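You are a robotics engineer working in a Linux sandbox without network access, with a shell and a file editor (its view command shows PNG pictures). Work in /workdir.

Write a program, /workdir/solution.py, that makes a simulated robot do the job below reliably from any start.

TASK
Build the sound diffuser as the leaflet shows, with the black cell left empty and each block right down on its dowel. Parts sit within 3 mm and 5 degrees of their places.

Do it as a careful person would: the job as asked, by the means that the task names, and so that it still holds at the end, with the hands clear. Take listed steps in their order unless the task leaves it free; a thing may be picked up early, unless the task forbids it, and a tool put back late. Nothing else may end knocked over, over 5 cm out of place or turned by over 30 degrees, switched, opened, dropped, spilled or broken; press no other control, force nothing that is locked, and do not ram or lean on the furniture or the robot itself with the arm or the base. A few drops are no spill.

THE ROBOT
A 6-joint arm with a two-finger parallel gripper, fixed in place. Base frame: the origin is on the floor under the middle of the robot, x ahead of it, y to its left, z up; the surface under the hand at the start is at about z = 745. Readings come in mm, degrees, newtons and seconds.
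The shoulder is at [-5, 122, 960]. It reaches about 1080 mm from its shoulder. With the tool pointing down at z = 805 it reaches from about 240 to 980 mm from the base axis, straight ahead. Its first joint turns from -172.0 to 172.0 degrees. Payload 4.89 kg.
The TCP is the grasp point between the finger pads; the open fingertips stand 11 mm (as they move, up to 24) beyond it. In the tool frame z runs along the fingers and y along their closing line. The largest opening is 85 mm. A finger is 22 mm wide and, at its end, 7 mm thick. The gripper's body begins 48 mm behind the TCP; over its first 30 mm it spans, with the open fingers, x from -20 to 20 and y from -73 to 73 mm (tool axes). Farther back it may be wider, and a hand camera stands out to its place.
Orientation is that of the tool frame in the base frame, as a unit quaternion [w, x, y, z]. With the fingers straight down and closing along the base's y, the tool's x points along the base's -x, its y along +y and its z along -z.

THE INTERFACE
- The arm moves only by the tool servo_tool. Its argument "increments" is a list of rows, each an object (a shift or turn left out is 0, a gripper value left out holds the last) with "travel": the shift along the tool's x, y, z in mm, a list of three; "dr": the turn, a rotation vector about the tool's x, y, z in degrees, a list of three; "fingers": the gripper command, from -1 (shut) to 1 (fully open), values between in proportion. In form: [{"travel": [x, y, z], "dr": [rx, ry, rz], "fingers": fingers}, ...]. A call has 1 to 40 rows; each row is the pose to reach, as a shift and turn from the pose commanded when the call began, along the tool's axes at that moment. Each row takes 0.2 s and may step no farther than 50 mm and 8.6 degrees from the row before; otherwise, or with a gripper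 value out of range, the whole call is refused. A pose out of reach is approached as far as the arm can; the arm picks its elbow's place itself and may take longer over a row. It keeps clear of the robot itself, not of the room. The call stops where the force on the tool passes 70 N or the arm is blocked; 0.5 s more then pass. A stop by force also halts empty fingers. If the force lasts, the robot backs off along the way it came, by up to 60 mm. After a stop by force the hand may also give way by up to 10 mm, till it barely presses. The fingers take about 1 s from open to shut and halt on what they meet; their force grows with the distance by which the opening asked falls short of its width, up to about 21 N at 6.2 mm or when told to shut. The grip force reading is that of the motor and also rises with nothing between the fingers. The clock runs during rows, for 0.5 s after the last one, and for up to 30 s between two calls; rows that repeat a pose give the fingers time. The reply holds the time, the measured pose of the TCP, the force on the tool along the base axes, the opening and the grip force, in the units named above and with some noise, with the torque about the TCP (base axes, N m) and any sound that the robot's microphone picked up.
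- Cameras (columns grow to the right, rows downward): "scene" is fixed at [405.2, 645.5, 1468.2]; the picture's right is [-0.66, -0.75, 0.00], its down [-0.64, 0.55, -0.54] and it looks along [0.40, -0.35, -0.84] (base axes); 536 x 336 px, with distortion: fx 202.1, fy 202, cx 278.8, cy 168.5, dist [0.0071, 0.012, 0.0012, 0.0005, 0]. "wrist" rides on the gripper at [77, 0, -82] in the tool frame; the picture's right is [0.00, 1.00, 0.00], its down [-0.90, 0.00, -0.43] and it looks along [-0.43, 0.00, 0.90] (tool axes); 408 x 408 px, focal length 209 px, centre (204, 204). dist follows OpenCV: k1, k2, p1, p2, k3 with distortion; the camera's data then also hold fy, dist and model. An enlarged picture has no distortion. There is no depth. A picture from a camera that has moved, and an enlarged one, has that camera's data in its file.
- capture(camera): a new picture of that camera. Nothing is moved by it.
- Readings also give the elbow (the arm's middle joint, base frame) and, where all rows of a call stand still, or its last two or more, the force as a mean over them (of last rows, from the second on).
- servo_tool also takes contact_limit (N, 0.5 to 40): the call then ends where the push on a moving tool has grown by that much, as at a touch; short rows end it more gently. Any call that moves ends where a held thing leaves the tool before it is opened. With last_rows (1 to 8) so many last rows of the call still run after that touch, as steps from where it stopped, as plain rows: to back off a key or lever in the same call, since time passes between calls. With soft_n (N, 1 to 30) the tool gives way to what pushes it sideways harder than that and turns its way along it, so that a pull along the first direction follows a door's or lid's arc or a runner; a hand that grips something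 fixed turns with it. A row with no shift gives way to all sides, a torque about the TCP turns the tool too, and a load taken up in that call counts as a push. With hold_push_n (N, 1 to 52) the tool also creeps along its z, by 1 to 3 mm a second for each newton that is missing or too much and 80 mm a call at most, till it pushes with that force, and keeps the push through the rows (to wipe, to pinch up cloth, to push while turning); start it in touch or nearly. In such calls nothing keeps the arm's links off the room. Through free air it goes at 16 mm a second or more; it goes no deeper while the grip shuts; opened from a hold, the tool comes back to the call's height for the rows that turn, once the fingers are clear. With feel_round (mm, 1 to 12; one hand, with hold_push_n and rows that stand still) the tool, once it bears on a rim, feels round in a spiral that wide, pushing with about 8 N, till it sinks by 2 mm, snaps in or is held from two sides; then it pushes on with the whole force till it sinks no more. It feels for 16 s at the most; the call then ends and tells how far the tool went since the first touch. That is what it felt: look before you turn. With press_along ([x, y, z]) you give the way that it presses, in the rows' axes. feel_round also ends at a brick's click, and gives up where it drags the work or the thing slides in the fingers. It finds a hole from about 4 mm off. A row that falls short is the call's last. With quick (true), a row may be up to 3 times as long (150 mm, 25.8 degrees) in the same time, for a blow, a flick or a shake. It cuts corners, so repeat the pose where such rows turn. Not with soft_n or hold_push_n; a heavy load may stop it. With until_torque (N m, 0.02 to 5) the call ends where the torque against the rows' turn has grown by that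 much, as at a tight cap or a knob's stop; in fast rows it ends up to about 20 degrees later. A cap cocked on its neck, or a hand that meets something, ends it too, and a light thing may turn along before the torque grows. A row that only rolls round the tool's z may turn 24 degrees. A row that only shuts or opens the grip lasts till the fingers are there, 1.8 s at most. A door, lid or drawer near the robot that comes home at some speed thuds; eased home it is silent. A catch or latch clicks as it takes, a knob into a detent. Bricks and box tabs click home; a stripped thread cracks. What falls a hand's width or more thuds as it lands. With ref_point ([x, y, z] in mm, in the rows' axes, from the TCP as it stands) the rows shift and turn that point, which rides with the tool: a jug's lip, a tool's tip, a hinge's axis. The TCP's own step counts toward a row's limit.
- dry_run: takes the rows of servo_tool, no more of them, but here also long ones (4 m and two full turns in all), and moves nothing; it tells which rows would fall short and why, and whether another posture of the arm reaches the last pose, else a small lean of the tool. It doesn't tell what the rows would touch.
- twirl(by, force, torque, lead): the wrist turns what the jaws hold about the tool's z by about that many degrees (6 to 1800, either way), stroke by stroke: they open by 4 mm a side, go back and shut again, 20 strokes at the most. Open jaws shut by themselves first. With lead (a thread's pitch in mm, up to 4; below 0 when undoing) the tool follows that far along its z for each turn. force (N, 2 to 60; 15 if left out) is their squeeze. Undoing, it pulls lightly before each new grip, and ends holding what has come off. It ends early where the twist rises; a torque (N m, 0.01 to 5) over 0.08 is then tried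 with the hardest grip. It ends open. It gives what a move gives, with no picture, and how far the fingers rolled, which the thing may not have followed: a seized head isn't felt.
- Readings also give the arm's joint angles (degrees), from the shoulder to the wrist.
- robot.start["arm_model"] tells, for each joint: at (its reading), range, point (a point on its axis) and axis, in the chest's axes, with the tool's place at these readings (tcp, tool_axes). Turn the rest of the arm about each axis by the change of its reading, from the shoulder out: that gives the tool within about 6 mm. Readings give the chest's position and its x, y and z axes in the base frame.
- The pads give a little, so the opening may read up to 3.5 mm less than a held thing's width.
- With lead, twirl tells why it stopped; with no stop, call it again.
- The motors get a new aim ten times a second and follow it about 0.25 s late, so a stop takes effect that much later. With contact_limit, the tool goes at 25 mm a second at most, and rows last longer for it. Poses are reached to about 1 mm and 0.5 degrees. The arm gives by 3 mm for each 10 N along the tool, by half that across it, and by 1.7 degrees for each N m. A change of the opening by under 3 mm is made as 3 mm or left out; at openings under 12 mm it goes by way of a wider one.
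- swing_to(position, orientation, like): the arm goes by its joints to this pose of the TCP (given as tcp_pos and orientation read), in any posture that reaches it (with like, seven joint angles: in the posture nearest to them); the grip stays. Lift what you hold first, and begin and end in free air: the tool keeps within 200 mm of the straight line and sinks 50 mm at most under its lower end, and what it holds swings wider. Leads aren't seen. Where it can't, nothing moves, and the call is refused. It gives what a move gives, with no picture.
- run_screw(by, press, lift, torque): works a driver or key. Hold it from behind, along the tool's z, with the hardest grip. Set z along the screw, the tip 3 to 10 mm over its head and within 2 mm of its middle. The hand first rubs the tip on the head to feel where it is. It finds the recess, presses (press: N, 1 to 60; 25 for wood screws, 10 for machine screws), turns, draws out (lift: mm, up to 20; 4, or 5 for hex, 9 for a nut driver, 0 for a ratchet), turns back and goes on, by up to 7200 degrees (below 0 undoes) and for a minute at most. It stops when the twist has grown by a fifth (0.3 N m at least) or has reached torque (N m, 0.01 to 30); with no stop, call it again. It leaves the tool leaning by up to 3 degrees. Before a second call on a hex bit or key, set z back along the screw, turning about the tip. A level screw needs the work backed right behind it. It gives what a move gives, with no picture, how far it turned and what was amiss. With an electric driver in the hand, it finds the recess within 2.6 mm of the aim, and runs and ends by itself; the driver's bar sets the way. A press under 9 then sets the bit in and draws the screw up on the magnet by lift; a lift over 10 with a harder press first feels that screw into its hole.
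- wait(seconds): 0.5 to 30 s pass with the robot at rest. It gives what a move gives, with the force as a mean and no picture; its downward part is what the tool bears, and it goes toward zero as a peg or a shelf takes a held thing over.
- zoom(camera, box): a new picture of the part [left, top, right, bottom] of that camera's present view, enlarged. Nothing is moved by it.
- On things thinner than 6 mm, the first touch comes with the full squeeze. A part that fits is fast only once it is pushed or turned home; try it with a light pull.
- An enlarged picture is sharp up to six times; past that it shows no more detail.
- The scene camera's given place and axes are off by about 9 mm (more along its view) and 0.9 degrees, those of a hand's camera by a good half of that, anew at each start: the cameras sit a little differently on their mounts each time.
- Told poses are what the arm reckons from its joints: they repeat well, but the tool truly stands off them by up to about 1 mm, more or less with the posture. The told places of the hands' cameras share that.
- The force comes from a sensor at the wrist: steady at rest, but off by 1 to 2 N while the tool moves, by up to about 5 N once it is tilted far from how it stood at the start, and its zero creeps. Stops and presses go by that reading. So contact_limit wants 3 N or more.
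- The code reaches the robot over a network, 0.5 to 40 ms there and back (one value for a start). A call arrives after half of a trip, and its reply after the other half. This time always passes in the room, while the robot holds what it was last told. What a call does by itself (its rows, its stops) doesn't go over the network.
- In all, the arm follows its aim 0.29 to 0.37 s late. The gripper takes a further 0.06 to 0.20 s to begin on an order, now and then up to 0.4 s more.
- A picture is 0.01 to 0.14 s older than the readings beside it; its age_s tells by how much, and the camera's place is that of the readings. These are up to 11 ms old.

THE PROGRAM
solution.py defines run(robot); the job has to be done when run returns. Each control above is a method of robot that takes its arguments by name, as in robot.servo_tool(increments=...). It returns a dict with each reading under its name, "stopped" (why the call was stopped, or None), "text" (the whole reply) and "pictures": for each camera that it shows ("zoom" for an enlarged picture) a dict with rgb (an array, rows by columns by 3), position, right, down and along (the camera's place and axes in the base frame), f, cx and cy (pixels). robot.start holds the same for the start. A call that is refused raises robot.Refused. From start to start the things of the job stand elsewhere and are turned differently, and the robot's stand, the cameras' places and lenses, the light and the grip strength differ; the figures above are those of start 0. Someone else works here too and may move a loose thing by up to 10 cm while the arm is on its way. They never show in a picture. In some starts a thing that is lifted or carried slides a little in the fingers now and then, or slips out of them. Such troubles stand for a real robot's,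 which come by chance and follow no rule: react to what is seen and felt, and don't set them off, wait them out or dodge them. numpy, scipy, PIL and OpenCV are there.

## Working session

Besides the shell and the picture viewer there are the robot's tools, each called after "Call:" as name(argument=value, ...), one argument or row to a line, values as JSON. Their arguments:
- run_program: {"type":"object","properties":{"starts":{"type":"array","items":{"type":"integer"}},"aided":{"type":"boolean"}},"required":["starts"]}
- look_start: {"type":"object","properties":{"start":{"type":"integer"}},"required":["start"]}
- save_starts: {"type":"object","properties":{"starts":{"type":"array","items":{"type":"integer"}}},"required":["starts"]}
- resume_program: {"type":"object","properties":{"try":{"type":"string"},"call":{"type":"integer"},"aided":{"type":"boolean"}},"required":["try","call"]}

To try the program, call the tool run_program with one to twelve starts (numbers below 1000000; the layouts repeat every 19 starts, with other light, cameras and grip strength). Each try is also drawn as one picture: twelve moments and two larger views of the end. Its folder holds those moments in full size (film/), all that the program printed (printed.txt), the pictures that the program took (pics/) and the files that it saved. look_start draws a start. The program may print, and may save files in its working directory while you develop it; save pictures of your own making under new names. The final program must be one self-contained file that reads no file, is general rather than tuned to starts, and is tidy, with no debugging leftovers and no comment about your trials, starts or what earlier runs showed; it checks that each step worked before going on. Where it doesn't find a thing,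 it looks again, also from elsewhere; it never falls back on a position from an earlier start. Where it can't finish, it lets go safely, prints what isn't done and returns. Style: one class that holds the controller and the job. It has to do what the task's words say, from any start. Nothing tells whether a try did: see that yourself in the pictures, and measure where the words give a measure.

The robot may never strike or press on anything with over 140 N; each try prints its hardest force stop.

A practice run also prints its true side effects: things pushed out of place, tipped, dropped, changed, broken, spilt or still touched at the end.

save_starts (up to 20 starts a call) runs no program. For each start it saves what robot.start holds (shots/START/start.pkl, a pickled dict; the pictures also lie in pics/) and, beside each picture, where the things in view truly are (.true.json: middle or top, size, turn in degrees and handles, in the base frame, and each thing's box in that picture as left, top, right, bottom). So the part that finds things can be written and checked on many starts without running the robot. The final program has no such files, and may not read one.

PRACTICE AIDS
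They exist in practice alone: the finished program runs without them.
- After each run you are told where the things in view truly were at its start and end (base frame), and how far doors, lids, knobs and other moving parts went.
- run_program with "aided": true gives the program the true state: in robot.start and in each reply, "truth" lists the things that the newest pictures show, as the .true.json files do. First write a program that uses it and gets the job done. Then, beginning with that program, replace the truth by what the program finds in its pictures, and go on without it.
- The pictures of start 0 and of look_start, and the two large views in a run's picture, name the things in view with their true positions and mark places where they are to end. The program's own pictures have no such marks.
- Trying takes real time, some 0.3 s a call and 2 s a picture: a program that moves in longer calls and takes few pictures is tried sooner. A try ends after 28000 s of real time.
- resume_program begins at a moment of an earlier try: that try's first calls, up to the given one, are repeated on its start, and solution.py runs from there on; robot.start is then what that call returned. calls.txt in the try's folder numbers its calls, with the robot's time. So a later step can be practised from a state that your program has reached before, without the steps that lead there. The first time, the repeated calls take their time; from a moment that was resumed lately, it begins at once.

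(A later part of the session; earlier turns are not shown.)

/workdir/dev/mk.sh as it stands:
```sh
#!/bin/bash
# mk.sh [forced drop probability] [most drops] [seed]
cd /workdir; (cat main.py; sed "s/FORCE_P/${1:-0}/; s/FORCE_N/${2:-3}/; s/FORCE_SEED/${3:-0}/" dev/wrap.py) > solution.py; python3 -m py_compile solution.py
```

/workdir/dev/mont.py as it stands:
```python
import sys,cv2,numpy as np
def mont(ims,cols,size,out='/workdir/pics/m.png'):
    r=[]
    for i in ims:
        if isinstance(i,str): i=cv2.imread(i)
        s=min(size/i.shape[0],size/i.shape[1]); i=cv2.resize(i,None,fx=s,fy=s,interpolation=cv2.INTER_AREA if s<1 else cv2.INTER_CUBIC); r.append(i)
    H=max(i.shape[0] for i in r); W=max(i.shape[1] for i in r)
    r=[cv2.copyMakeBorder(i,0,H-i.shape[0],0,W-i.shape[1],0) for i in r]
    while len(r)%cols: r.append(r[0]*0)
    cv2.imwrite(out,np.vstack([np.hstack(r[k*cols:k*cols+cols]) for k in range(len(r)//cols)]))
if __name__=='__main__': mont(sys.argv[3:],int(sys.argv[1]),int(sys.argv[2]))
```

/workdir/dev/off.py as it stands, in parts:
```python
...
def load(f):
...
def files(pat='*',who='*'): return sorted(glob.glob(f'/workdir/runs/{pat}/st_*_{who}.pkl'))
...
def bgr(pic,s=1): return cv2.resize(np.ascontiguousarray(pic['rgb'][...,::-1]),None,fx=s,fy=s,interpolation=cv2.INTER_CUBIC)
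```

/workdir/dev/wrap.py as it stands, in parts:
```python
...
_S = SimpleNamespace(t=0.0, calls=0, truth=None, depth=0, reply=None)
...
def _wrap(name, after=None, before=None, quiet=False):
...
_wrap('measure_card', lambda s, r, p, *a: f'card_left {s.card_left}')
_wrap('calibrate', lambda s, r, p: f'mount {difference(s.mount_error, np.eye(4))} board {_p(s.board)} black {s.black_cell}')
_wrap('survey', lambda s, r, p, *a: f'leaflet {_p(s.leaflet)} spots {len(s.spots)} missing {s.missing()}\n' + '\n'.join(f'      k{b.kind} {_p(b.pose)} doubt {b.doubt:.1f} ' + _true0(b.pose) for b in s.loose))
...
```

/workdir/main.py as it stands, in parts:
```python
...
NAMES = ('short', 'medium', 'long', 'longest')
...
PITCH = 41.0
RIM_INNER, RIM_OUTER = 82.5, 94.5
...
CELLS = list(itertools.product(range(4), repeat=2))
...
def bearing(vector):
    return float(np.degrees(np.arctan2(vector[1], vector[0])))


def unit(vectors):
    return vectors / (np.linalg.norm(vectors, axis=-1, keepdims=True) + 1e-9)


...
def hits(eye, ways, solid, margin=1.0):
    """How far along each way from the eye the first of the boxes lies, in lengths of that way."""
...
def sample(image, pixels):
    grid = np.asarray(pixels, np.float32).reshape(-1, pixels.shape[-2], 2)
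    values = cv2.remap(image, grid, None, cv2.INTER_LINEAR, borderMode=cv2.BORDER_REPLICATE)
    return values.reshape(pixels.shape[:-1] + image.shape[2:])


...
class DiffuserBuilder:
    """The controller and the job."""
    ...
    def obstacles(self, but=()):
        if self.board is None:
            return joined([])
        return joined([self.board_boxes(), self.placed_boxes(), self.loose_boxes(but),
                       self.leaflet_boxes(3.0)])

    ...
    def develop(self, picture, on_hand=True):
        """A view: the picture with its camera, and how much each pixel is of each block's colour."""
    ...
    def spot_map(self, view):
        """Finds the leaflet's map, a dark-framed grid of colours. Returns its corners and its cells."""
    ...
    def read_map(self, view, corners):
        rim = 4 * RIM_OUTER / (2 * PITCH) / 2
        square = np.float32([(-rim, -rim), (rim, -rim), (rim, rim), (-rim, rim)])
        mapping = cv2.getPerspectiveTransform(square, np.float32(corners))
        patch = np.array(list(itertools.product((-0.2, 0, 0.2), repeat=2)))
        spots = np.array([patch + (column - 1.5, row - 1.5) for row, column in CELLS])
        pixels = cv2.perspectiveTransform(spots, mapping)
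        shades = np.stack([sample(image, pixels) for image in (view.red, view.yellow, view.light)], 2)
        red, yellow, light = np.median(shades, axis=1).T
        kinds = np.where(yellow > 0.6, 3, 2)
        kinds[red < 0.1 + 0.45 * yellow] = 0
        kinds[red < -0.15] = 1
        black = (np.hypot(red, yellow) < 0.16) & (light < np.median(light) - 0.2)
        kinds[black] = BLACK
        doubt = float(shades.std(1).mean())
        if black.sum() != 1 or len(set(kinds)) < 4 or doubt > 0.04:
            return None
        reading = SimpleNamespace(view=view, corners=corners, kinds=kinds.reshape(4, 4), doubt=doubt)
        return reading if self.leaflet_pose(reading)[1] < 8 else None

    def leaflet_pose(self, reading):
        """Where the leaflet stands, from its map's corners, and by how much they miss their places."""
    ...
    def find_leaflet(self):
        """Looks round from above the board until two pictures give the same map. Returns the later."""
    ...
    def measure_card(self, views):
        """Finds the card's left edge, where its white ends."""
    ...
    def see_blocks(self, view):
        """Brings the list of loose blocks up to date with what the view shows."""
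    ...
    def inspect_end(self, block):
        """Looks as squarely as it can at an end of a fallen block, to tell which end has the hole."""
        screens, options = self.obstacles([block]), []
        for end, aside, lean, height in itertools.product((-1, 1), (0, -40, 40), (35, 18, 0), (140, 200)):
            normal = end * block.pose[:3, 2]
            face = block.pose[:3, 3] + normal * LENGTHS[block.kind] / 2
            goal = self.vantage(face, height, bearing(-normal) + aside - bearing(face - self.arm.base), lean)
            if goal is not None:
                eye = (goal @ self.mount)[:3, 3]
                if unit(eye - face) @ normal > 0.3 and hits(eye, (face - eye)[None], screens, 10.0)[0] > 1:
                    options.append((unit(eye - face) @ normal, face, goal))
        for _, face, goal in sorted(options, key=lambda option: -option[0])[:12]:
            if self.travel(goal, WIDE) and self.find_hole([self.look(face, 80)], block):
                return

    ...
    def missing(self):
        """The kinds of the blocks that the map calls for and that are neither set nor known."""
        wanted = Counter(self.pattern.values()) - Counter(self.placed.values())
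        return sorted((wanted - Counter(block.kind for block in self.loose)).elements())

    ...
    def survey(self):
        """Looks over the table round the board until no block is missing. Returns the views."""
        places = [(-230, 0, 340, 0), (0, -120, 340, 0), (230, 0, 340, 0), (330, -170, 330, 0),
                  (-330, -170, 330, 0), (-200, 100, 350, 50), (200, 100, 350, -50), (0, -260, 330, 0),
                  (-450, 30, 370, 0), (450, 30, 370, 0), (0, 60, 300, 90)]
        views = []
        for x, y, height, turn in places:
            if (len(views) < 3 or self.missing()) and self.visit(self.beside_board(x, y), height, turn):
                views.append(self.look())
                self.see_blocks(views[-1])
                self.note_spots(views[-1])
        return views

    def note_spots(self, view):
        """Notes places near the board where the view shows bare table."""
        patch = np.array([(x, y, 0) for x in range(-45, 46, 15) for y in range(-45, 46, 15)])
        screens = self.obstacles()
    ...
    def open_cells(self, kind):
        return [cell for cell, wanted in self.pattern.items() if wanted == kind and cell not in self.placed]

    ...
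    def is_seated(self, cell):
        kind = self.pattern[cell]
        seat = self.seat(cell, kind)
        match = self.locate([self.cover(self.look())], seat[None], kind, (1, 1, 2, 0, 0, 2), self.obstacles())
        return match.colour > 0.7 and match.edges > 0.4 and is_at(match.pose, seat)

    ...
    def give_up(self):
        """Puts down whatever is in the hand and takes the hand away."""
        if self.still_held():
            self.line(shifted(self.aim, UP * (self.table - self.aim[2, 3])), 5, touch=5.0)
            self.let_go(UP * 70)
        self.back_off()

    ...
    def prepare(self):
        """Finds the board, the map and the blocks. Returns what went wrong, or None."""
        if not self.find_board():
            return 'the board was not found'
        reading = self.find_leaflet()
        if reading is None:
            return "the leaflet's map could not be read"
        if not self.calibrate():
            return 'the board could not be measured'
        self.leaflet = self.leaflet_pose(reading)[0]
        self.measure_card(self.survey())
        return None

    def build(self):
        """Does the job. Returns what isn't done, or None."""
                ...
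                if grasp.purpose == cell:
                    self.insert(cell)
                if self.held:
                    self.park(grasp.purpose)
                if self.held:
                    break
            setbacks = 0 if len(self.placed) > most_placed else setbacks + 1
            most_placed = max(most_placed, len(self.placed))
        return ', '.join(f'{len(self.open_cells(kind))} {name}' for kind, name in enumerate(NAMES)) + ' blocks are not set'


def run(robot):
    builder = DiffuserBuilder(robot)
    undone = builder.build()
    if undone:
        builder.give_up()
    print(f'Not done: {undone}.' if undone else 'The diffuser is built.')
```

View /workdir/pics/m.png

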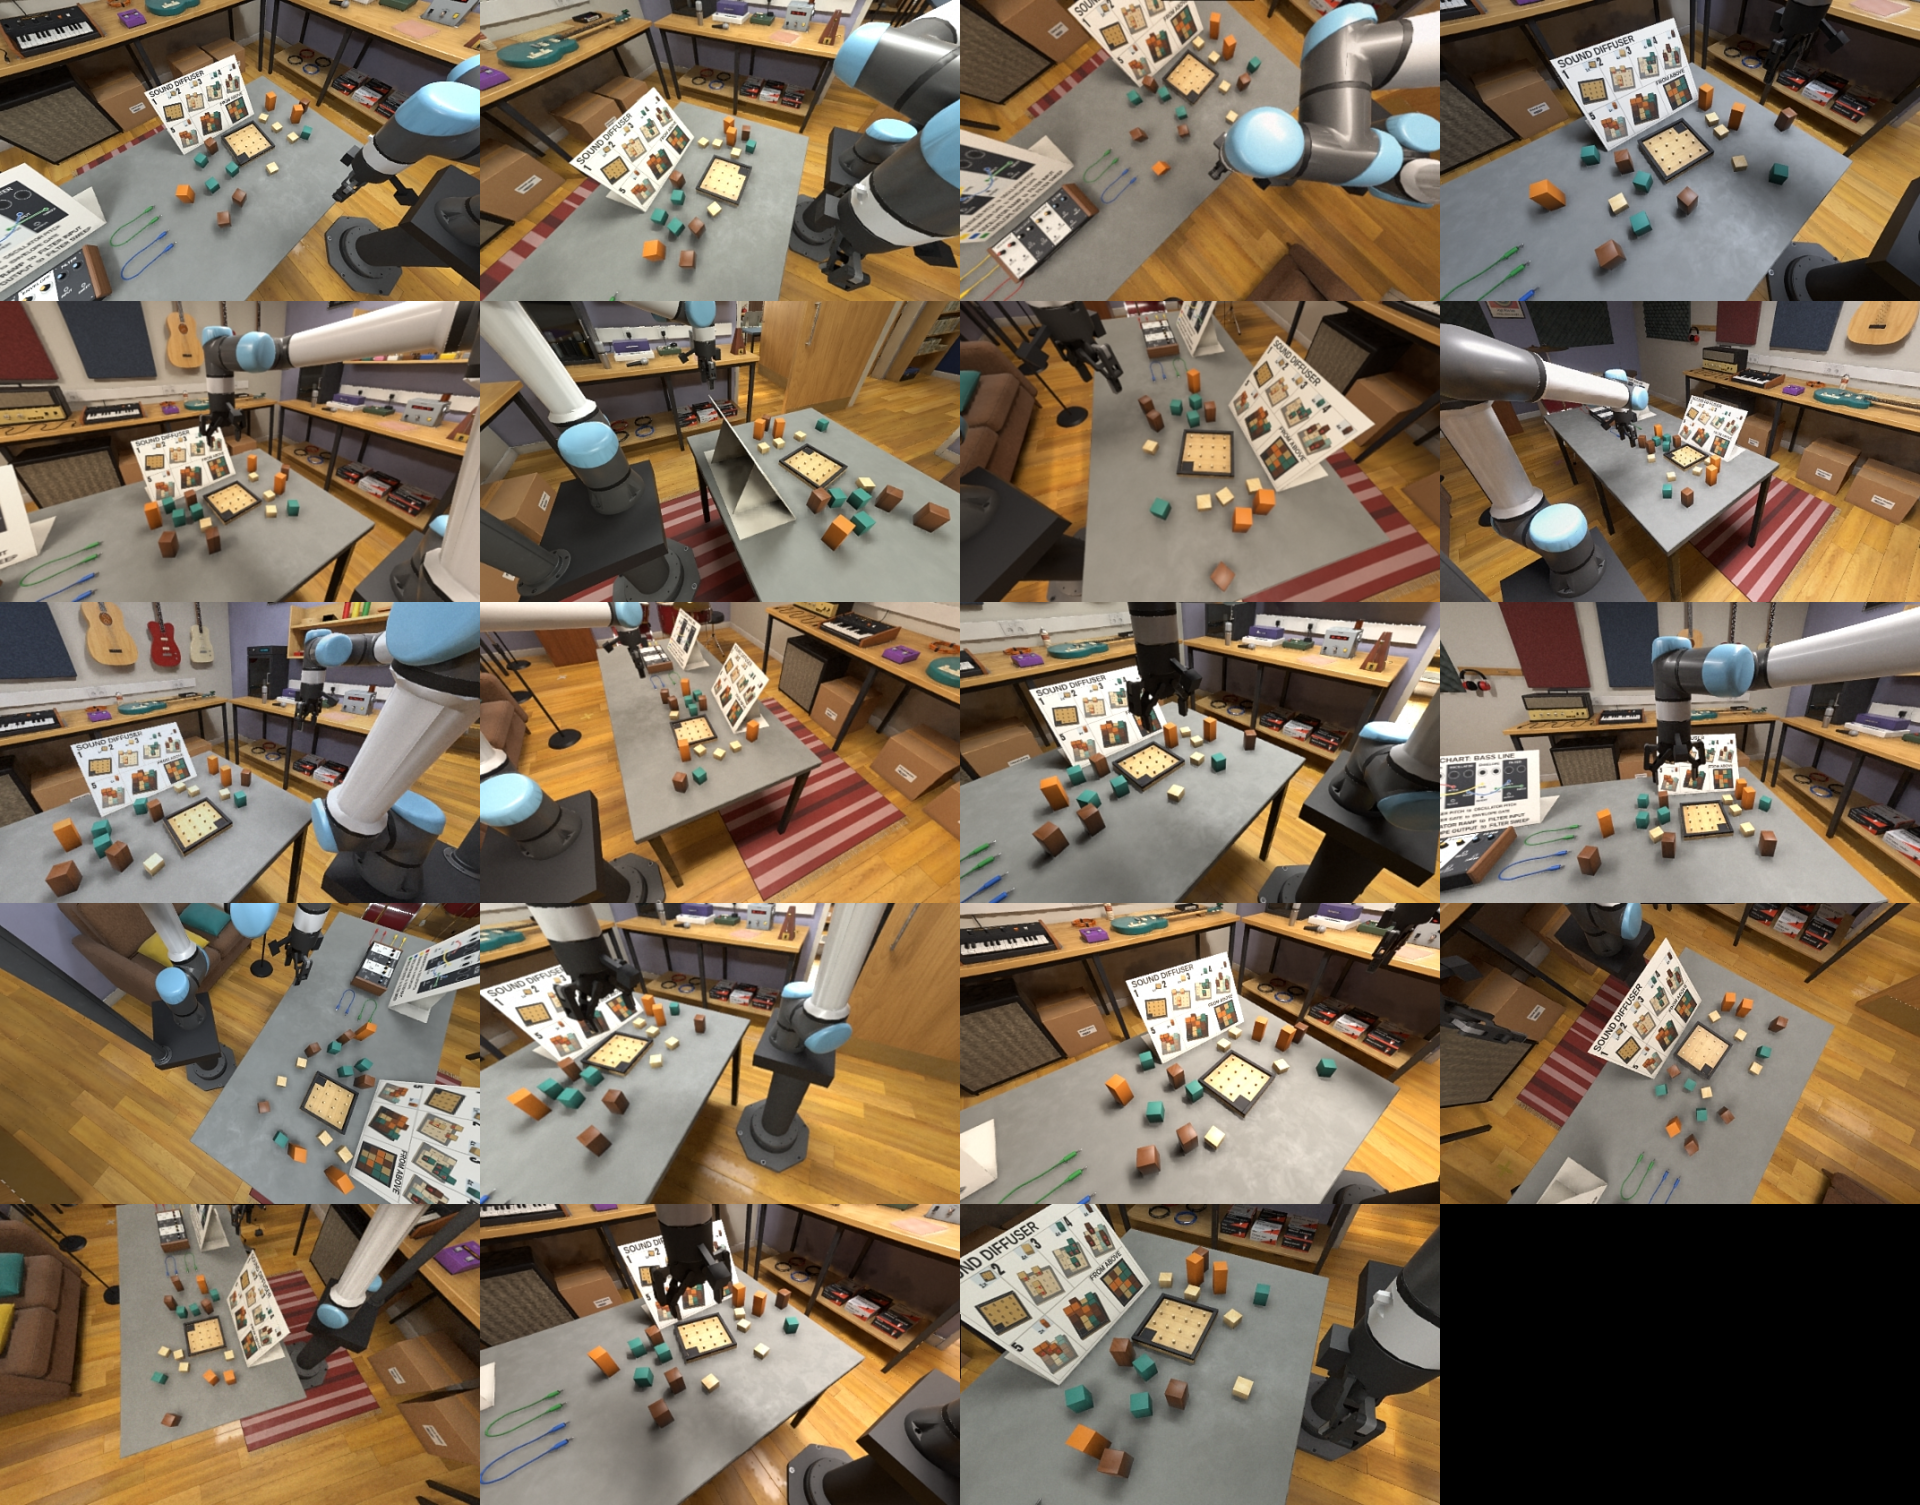

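```bash
cd /workdir; cat summ2.py; ls runs/011_start10 | grep -v pkl; cat runs/011_start10/printed.txt; tail -3 runs/011_start10/calls.txt; python3 - <<'EOF'
s=open('main.py').read()
def rep(a,b,n=1):
    global s
    assert s.count(a)==n,(s.count(a),a)
    s=s.replace(a,b)
rep('''            if goal is not None:
                eye = (goal @ self.mount)[:3, 3]
                if unit(eye - face) @ normal > 0.3 and hits(eye, (face - eye)[None], screens, 10.0)[0] > 1:
                    options.append((unit(eye - face) @ normal, face, goal))
''','''            if goal is None:
                continue
            eye = (goal @ self.mount)[:3, 3]
            facing, afar = unit(eye - face) @ normal, np.linalg.norm((eye - self.board[:3, 3])[:2])
            if facing > 0.3 and afar < 480 and hits(eye, (face - eye)[None], screens, 10.0)[0] > 1:
                options.append((facing - afar / 1500, face, goal))
''')
rep('''        """Looks over the table round the board until no block is missing. Returns the views."""''','''        """Looks over the table round the board until no block is missing."""''')
rep('''                self.note_spots(views[-1])
        return views
''','''                self.note_spots(views[-1])
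        self.measure_card(views)
        for view in views:
            if self.missing():
                self.see_blocks(view)
''')
rep('''        self.leaflet = self.leaflet_pose(reading)[0]
        self.measure_card(self.survey())
        return None
''','''        self.leaflet, miss = self.leaflet_pose(reading)
        if miss > 5:
            return 'the leaflet could not be measured'
        self.survey()
        return None
''')
rep("(1, 1, 2, 0, 0, 2), self.obstacles())","(1, 1, 1, 0, 0, 2), self.obstacles())")
rep('''        return ', '.join(f'{len(self.open_cells(kind))} {name}' for kind, name in enumerate(NAMES)) + ' blocks are not set'


def run(robot):
    builder = DiffuserBuilder(robot)
    undone = builder.build()
    if undone:
        builder.give_up()
    print(f'Not done: {undone}.' if undone else 'The diffuser is built.')
''','''        unset = [f'{len(self.open_cells(kind))} {name}' for kind, name in enumerate(NAMES) if self.open_cells(kind)]
        return 'blocks still to be set: ' + ', '.join(unset)

    def work(self):
        """Builds the diffuser, or stops safely, and says which."""
        try:
            undone = self.build()
        except self.robot.Refused as refusal:
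            undone = f'a call was refused after {len(self.placed)} blocks ({refusal})'
        print(f'Not done: {undone}.' if undone else 'The diffuser is built.')
        if undone:
            self.give_up()


def run(robot):
    DiffuserBuilder(robot).work()
''')
open('main.py','w').write(s)
w=open('dev/wrap.py').read()
w=w.replace("_wrap('calibrate',","_wrap('leaflet_pose', quiet=lambda r: not _S.calls > 12)\n_wrap('calibrate',")
open('dev/wrap.py','w').write(w)
EOF
cd dev; cat > t4.py <<'EOF'
from off import *
for run in sorted(glob.glob('/workdir/runs/01[01]*')):
    fl=sorted(glob.glob(run+'/st_*find_leaflet.pkl')); sv=sorted(glob.glob(run+'/st_*survey.pkl'))
    b,pic,_,_=load(fl[-1]); r=b.spot_map(b.develop(pic)); m0=b.leaflet_pose(r)[1]
    c=load(sv[0])[0]; print(run[-11:],len(fl),'%.1f %.1f'%(m0,c.leaflet_pose(r)[1]))
EOF
python3 t4.py
```

```text
import json,pickle,numpy as np
for s in range(19):
    th={}
    for c in ('scene','wrist'):
        for t in json.load(open(f'shots/{s}/pics/000_{c}.true.json'))['things']:
            th[(t['name'],tuple(t['centre']))]=t
    th=list(th.values())
    b=[t for t in th if 'board' in t['name']][0]
    r=lambda t:int(np.hypot(t['centre'][0]-60,t['centre'][1]))
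    print(s,'board r',r(b),[(t['name'].split()[0],r(t)) for t in th if r(t)>880 and 'block' in t['name']], 'max from board',int(max(np.hypot(t['centre'][0]-b['centre'][0],t['centre'][1]-b['centre'][1]) for t in th)),'min',int(min(np.hypot(t['centre'][0]-b['centre'][0],t['centre'][1]-b['centre'][1]) for t in th if t is not b)))
calls.txt
film
film.png
log.txt
pics
printed.txt
solution.py
The diffuser is built.
415 827.0 s zoom
416 831.0 s servo_tool
417 831.0 s zoom
010_start10 2 0.2 0.8
010_start11 2 2.9 0.1
010_start12 4 0.2 0.2
010_start13 2 0.9 0.6
010_start15 3 1.6 0.5Traceback (most recent call last):
  File "/workdir/dev/t4.py", line 4, in <module>
    b,pic,_,_=load(fl[-1]); r=b.spot_map(b.develop(pic)); m0=b.leaflet_pose(r)[1]
                                                             ~~~~~~~~~~~~~~^^^
  File "/workdir/main.py", line 873, in leaflet_pose
    camera = self.camera(reading.view)
                         ^^^^^^^^^^^^
AttributeError: 'NoneType' object has no attribute 'view'
```

```bash
cd /workdir/dev; sed -i 's/; m0=b.leaflet_pose(r)\[1\]/\n    if r is None or not sv: print(run,"none"); continue\n    m0=b.leaflet_pose(r)[1]/' t4.py; python3 t4.py; head -12 ../runs/010_start17/log.txt | cut -c1-200; ./mk.sh 0.2 3 1
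```

```text
010_start10 2 0.2 0.8
010_start11 2 2.9 0.1
010_start12 4 0.2 0.2
010_start13 2 0.9 0.6
010_start15 3 1.6 0.5
/workdir/runs/010_start17 none
010_start18 2 1.1 0.7
/010_start4 2 2.2 0.4
/010_start6 2 0.6 0.3
/010_start7 2 0.3 0.3
/010_start8 6 0.3 0.2
/010_start9 2 0.5 0.1
011_start10 2 0.2 0.7
011_start14 2 0.4 0.5
011_start17 7 3.7 3.7
/011_start5 3 0.4 0.8
[  0    0.0]  spot_board (view) -> (0.59,(715.0,275.0,745.0 yaw 75.0 tilt 0.0))  cpu 0.3
[  0    0.0]  spot_board (view) -> (0.61,(710.0,285.0,745.0 yaw 75.0 tilt 0.0))  cpu 0.3
[  2    4.1]  look () -> view mount drift [ 0.2   0.49 -0.17  0.01 -0.    0.03] cpu 0.0
[  2    4.1]  spot_board (view) -> (0.65,(710.0,280.0,745.0 yaw 80.0 tilt 0.0))  cpu 0.3
[  2    4.1] find_board () -> True  cpu 1.2
[  4    6.5]  look () -> view mount drift [ 0.03 -0.38  0.13  0.01  0.05 -0.12] cpu 0.0
[  4    6.5]  spot_map (view) -> map[[[2, 1, 0, -1], [2, 1, 0, 2], [2, 2, 2, 2], [1, 0, 2, 2]] doubt 0.059]  cpu 0.0
[  5    6.5]  look ([891.11 225.37 803.02],130) -> view mount drift [ 0.03 -0.38  0.13  0.01  0.05 -0.12] cpu 0.0
[  5    6.5]  spot_map (view) -> map[[[2, 1, 0, -1], [2, 1, 0, 2], [2, 2, 2, 2], [1, 0, 2, 2]] doubt 0.074]  cpu 0.0
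[  5    6.5] find_leaflet () -> map[[[2, 1, 0, -1], [2, 1, 0, 2], [2, 2, 2, 2], [1, 0, 2, 2]] doubt 0.074]  cpu 0.1
[  7   12.2]  look ([710.9  282.18 760.  ],150) -> view mount drift [-0.31 -0.06 -0.31  0.04 -0.01  0.01] cpu 0.0
[  9   15.2]  look ([710.9  282.18 760.  ],150) -> view mount drift [ 0.04  0.17  0.22  0.11 -0.02 -0.05] cpu 0.0
```

```bash
cd /workdir/dev; cat > t5.py <<'EOF'
from off import *
from mont import mont
ims=[]
for f in files(sys.argv[1],'find_leaflet'):
    b,pic,_,_=load(f); v=b.develop(pic); r=b.spot_map(v); im=bgr(pic,1)
    if r: cv2.polylines(im,[np.int32(r.corners*16)],True,(0,255,0),1,cv2.LINE_AA,4); print(f[-22:],r.kinds.tolist(),round(r.doubt,3),b.leaflet_pose(r)[1],b.leaflet_pose(r)[0][:2,3],bearing(b.leaflet_pose(r)[0][:,0]))
    ims.append(im)
mont(ims,4,400)
EOF
python3 t5.py 011_start17
```

```text
t_011_find_leaflet.pkl [[-1, 2, 2, 0], [0, 0, 2, 2], [1, 2, 1, 0], [2, 2, 1, 1]] 0.017 0.5274947141278902 [864.85  74.37] -87.64482024552514
t_012_find_leaflet.pkl [[-1, 2, 3, 0], [0, 0, 3, 2], [1, 3, 1, 0], [2, 2, 1, 1]] 0.008 0.7904903309748813 [864.81  74.21] -87.25786417007771
t_014_find_leaflet.pkl [[-1, 2, 3, 0], [0, 0, 3, 2], [1, 2, 1, 0], [2, 2, 1, 1]] 0.017 0.48537058706440417 [871.21  65.58] -87.08635851242876
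t_015_find_leaflet.pkl [[-1, 2, 3, 0], [0, 0, 3, 2], [1, 3, 1, 0], [2, 2, 1, 1]] 0.008 3.7212573966096 [870.36  67.26] -88.05107357931391
```

View /workdir/pics/m.png

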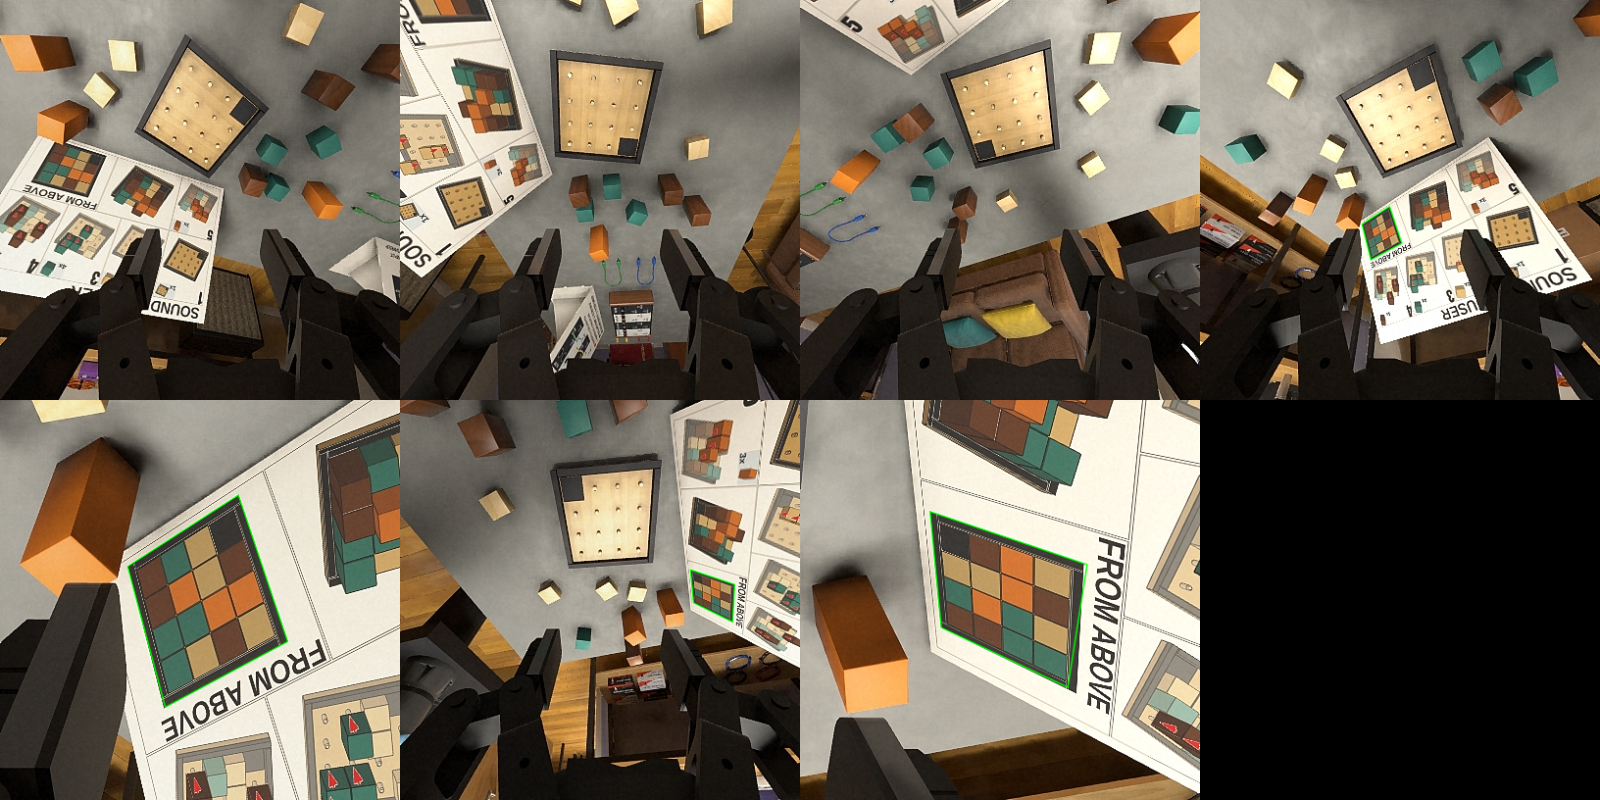

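```bash
cd /workdir/dev; cat > t6.py <<'EOF'
from off import *
TRUE=np.array([[2,1,0,-1],[2,3,0,2],[1,1,3,3],[1,0,2,0]])
for f in files('0[01][019]*','find_leaflet'):
    b,pic,_,_=load(f); v=b.develop(pic); r=b.spot_map(v)
    if not r: continue
    rim=RIM_OUTER/PITCH; m=cv2.getPerspectiveTransform(np.float32([(-rim,-rim),(rim,-rim),(rim,rim),(-rim,rim)]),np.float32(r.corners))
    patch=np.array(list(itertools.product((-0.2,0,0.2),repeat=2))); px=cv2.perspectiveTransform(np.array([patch+(c-1.5,w-1.5) for w,c in CELLS]),m)
    red,yel,li=np.median(np.stack([sample(i,px) for i in(v.red,v.yellow,v.light)],2),axis=1).T
    T=next(np.rot90(TRUE,q) for q in range(4) if (np.rot90(TRUE,q)==-1).argmax()==(r.kinds==-1).argmax()).ravel()
    rng=lambda a,k:'%.2f..%.2f'%(a[T==k].min(),a[T==k].max())
    print(f.split('/')[-2][:11].ljust(11),'f%4d'%pic['f'],'OK ' if (T==r.kinds.ravel()).all() else 'BAD','d%.3f'%r.doubt,'miss %.1f'%b.leaflet_pose(r)[1],'yel br',rng(yel,2),'or',rng(yel,3),'| light br',rng(li-li[T==0].mean(),2),'or',rng(li-li[T==0].mean(),3),'| r-y cr',rng(red-.45*yel,0),'br',rng(red-.45*yel,2),'or',rng(red-.45*yel,3),'teal',rng(red,1))
EOF
python3 t6.py
```

```text
010_start10 f 208 OK  d0.008 miss 0.6 yel br 0.20..0.21 or 0.65..0.66 | light br -0.68..-0.66 or -0.26..-0.24 | r-y cr 0.00..0.01 br 0.27..0.28 or 0.26..0.26 teal -0.48..-0.45
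010_start10 f 691 OK  d0.007 miss 0.2 yel br 0.21..0.22 or 0.69..0.70 | light br -0.68..-0.66 or -0.27..-0.25 | r-y cr 0.00..0.01 br 0.28..0.28 or 0.26..0.27 teal -0.51..-0.50
010_start11 f 208 OK  d0.011 miss 2.8 yel br 0.18..0.22 or 0.62..0.64 | light br -0.69..-0.64 or -0.25..-0.24 | r-y cr 0.01..0.01 br 0.27..0.28 or 0.26..0.27 teal -0.46..-0.42
010_start11 f 676 OK  d0.006 miss 2.9 yel br 0.20..0.21 or 0.67..0.68 | light br -0.69..-0.64 or -0.26..-0.25 | r-y cr 0.01..0.02 br 0.28..0.29 or 0.26..0.27 teal -0.50..-0.48
010_start12 f 208 BAD d0.015 miss 1.0 yel br 0.18..0.22 or 0.59..0.62 | light br -0.69..-0.66 or -0.25..-0.23 | r-y cr 0.02..0.03 br 0.25..0.28 or 0.28..0.29 teal -0.46..-0.36
010_start12 f 766 OK  d0.008 miss 0.4 yel br 0.20..0.22 or 0.68..0.69 | light br -0.71..-0.66 or -0.26..-0.25 | r-y cr 0.02..0.03 br 0.28..0.29 or 0.27..0.28 teal -0.51..-0.49
010_start12 f 208 OK  d0.008 miss 0.4 yel br 0.18..0.22 or 0.65..0.67 | light br -0.69..-0.65 or -0.25..-0.24 | r-y cr 0.02..0.03 br 0.28..0.28 or 0.27..0.29 teal -0.48..-0.45
010_start12 f 568 OK  d0.006 miss 0.2 yel br 0.19..0.21 or 0.67..0.68 | light br -0.70..-0.65 or -0.26..-0.25 | r-y cr 0.02..0.03 br 0.28..0.29 or 0.28..0.28 teal -0.50..-0.47
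010_start13 f 208 OK  d0.007 miss 0.7 yel br 0.20..0.20 or 0.65..0.66 | light br -0.68..-0.65 or -0.26..-0.25 | r-y cr 0.01..0.02 br 0.27..0.28 or 0.26..0.27 teal -0.48..-0.47
010_start13 f 637 OK  d0.006 miss 0.9 yel br 0.20..0.20 or 0.66..0.67 | light br -0.67..-0.64 or -0.26..-0.25 | r-y cr 0.01..0.01 br 0.28..0.28 or 0.26..0.26 teal -0.49..-0.48
010_start15 f 208 OK  d0.009 miss 1.1 yel br 0.21..0.22 or 0.66..0.68 | light br -0.68..-0.65 or -0.26..-0.25 | r-y cr 0.00..0.01 br 0.26..0.27 or 0.25..0.26 teal -0.49..-0.46
010_start15 f 544 OK  d0.008 miss 1.6 yel br 0.21..0.22 or 0.68..0.69 | light br -0.67..-0.64 or -0.26..-0.25 | r-y cr 0.00..0.01 br 0.27..0.28 or 0.26..0.26 teal -0.50..-0.48
010_start18 f 208 OK  d0.012 miss 0.4 yel br 0.21..0.22 or 0.63..0.65 | light br -0.70..-0.65 or -0.26..-0.25 | r-y cr 0.01..0.02 br 0.25..0.27 or 0.25..0.27 teal -0.47..-0.46
010_start18 f 740 OK  d0.010 miss 1.1 yel br 0.22..0.22 or 0.70..0.71 | light br -0.68..-0.66 or -0.27..-0.27 | r-y cr 0.01..0.01 br 0.28..0.29 or 0.26..0.26 teal -0.50..-0.48
010_start4  f 208 OK  d0.011 miss 1.9 yel br 0.19..0.22 or 0.62..0.64 | light br -0.69..-0.65 or -0.25..-0.25 | r-y cr 0.00..0.01 br 0.25..0.27 or 0.24..0.26 teal -0.47..-0.43
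010_start4  f 758 OK  d0.006 miss 2.2 yel br 0.20..0.22 or 0.68..0.70 | light br -0.67..-0.64 or -0.27..-0.26 | r-y cr -0.00..0.00 br 0.27..0.28 or 0.25..0.25 teal -0.49..-0.49
010_start6  f 208 OK  d0.017 miss 2.5 yel br 0.18..0.22 or 0.63..0.64 | light br -0.69..-0.64 or -0.26..-0.25 | r-y cr 0.01..0.02 br 0.26..0.28 or 0.25..0.26 teal -0.44..-0.38
010_start6  f 771 OK  d0.010 miss 0.6 yel br 0.20..0.22 or 0.67..0.69 | light br -0.65..-0.64 or -0.27..-0.26 | r-y cr -0.00..0.01 br 0.26..0.29 or 0.25..0.26 teal -0.49..-0.47
010_start7  f 208 OK  d0.012 miss 0.8 yel br 0.19..0.21 or 0.62..0.64 | light br -0.68..-0.62 or -0.25..-0.23 | r-y cr 0.00..0.01 br 0.26..0.27 or 0.25..0.25 teal -0.46..-0.43
010_start7  f 687 OK  d0.011 miss 0.3 yel br 0.20..0.21 or 0.67..0.67 | light br -0.69..-0.63 or -0.27..-0.25 | r-y cr 0.01..0.02 br 0.27..0.29 or 0.27..0.28 teal -0.50..-0.49
010_start8  f 208 OK  d0.015 miss 1.0 yel br 0.19..0.23 or 0.61..0.62 | light br -0.66..-0.64 or -0.24..-0.23 | r-y cr 0.01..0.02 br 0.26..0.28 or 0.24..0.25 teal -0.44..-0.39
010_start8  f 889 OK  d0.008 miss 0.3 yel br 0.21..0.22 or 0.67..0.69 | light br -0.68..-0.65 or -0.26..-0.25 | r-y cr 0.02..0.02 br 0.27..0.28 or 0.27..0.28 teal -0.50..-0.49
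010_start9  f 208 OK  d0.011 miss 0.5 yel br 0.19..0.22 or 0.63..0.65 | light br -0.68..-0.66 or -0.25..-0.25 | r-y cr 0.00..0.02 br 0.26..0.28 or 0.25..0.25 teal -0.47..-0.44
010_start9  f 759 OK  d0.005 miss 0.5 yel br 0.21..0.21 or 0.69..0.70 | light br -0.68..-0.64 or -0.26..-0.26 | r-y cr 0.00..0.00 br 0.28..0.28 or 0.25..0.25 teal -0.49..-0.48
011_start10 f 208 OK  d0.008 miss 0.7 yel br 0.20..0.21 or 0.64..0.65 | light br -0.68..-0.66 or -0.25..-0.24 | r-y cr 0.01..0.01 br 0.27..0.28 or 0.26..0.26 teal -0.48..-0.46
011_start10 f 684 OK  d0.007 miss 0.2 yel br 0.20..0.21 or 0.69..0.69 | light br -0.68..-0.66 or -0.26..-0.25 | r-y cr 0.01..0.01 br 0.28..0.29 or 0.26..0.27 teal -0.51..-0.50
011_start14 f 208 OK  d0.009 miss 0.5 yel br 0.21..0.22 or 0.65..0.67 | light br -0.67..-0.62 or -0.25..-0.23 | r-y cr 0.01..0.02 br 0.26..0.27 or 0.22..0.24 teal -0.46..-0.43
011_start14 f 711 OK  d0.012 miss 0.4 yel br 0.20..0.23 or 0.68..0.70 | light br -0.68..-0.63 or -0.25..-0.24 | r-y cr 0.01..0.03 br 0.27..0.29 or 0.25..0.27 teal -0.51..-0.48
011_start17 f 208 BAD d0.017 miss 0.5 yel br 0.18..0.24 or 0.59..0.60 | light br -0.68..-0.65 or -0.25..-0.23 | r-y cr 0.01..0.02 br 0.25..0.28 or 0.23..0.25 teal -0.41..-0.38
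011_start17 f 840 OK  d0.008 miss 0.8 yel br 0.20..0.22 or 0.68..0.69 | light br -0.68..-0.63 or -0.27..-0.25 | r-y cr 0.01..0.01 br 0.28..0.29 or 0.23..0.24 teal -0.49..-0.48
011_start17 f 208 BAD d0.017 miss 0.5 yel br 0.19..0.22 or 0.60..0.64 | light br -0.67..-0.64 or -0.26..-0.24 | r-y cr 0.01..0.02 br 0.25..0.28 or 0.24..0.25 teal -0.42..-0.40
011_start17 f 722 OK  d0.008 miss 3.7 yel br 0.20..0.21 or 0.67..0.69 | light br -0.64..-0.63 or -0.26..-0.25 | r-y cr 0.00..0.01 br 0.28..0.28 or 0.23..0.24 teal -0.49..-0.47
011_start5  f 208 OK  d0.006 miss 0.4 yel br 0.20..0.21 or 0.65..0.68 | light br -0.66..-0.65 or -0.25..-0.25 | r-y cr 0.01..0.01 br 0.27..0.28 or 0.25..0.25 teal -0.47..-0.45
011_start5  f 574 OK  d0.005 miss 0.4 yel br 0.20..0.22 or 0.68..0.68 | light br -0.67..-0.65 or -0.26..-0.25 | r-y cr 0.01..0.02 br 0.27..0.28 or 0.27..0.27 teal -0.49..-0.48
```

```bash
cd /workdir; python3 - <<'EOF'
s=open('main.py').read()
def rep(a,b,n=1):
    global s
    assert s.count(a)==n,(s.count(a),a)
    s=s.replace(a,b)
rep("np.where(yellow > 0.6, 3, 2)","np.where(yellow > 0.42, 3, 2)")
rep("kinds[red < 0.1 + 0.45 * yellow] = 0","kinds[red < 0.13 + 0.45 * yellow] = 0")
rep('''        reading = SimpleNamespace(view=view, corners=corners, kinds=kinds.reshape(4, 4), doubt=doubt)
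        return reading if self.leaflet_pose(reading)[1] < 8 else None
''','''        reading = SimpleNamespace(view=view, corners=corners, kinds=kinds.reshape(4, 4))
        miss = self.leaflet_pose(reading)[1]
        reading.doubt = doubt + miss / 200
        return reading if miss < 6 else None
''')
open('main.py','w').write(s)
EOF
cd dev; python3 t6.py | cut -c1-45 | awk '{print $1,$4,$5,$6,$7}' | grep -cE BAD; python3 t4.py | tr '\n' ';'; ./mk.sh 0.2 3 1
```

```text
0
010_start10 2 0.2 0.8;010_start11 2 2.5 0.4;010_start12 4 0.2 0.2;010_start13 2 0.3 0.0;010_start15 3 1.0 0.1;/workdir/runs/010_start17 none;010_start18 2 0.5 0.1;/010_start4 2 1.4 0.5;/010_start6 2 0.3 0.6;/010_start7 2 0.3 0.3;/010_start8 6 0.3 0.2;/010_start9 2 0.5 0.1;011_start10 2 0.2 0.7;011_start14 2 0.2 0.1;011_start17 7 0.1 0.1;/011_start5 3 0.4 0.8;
```

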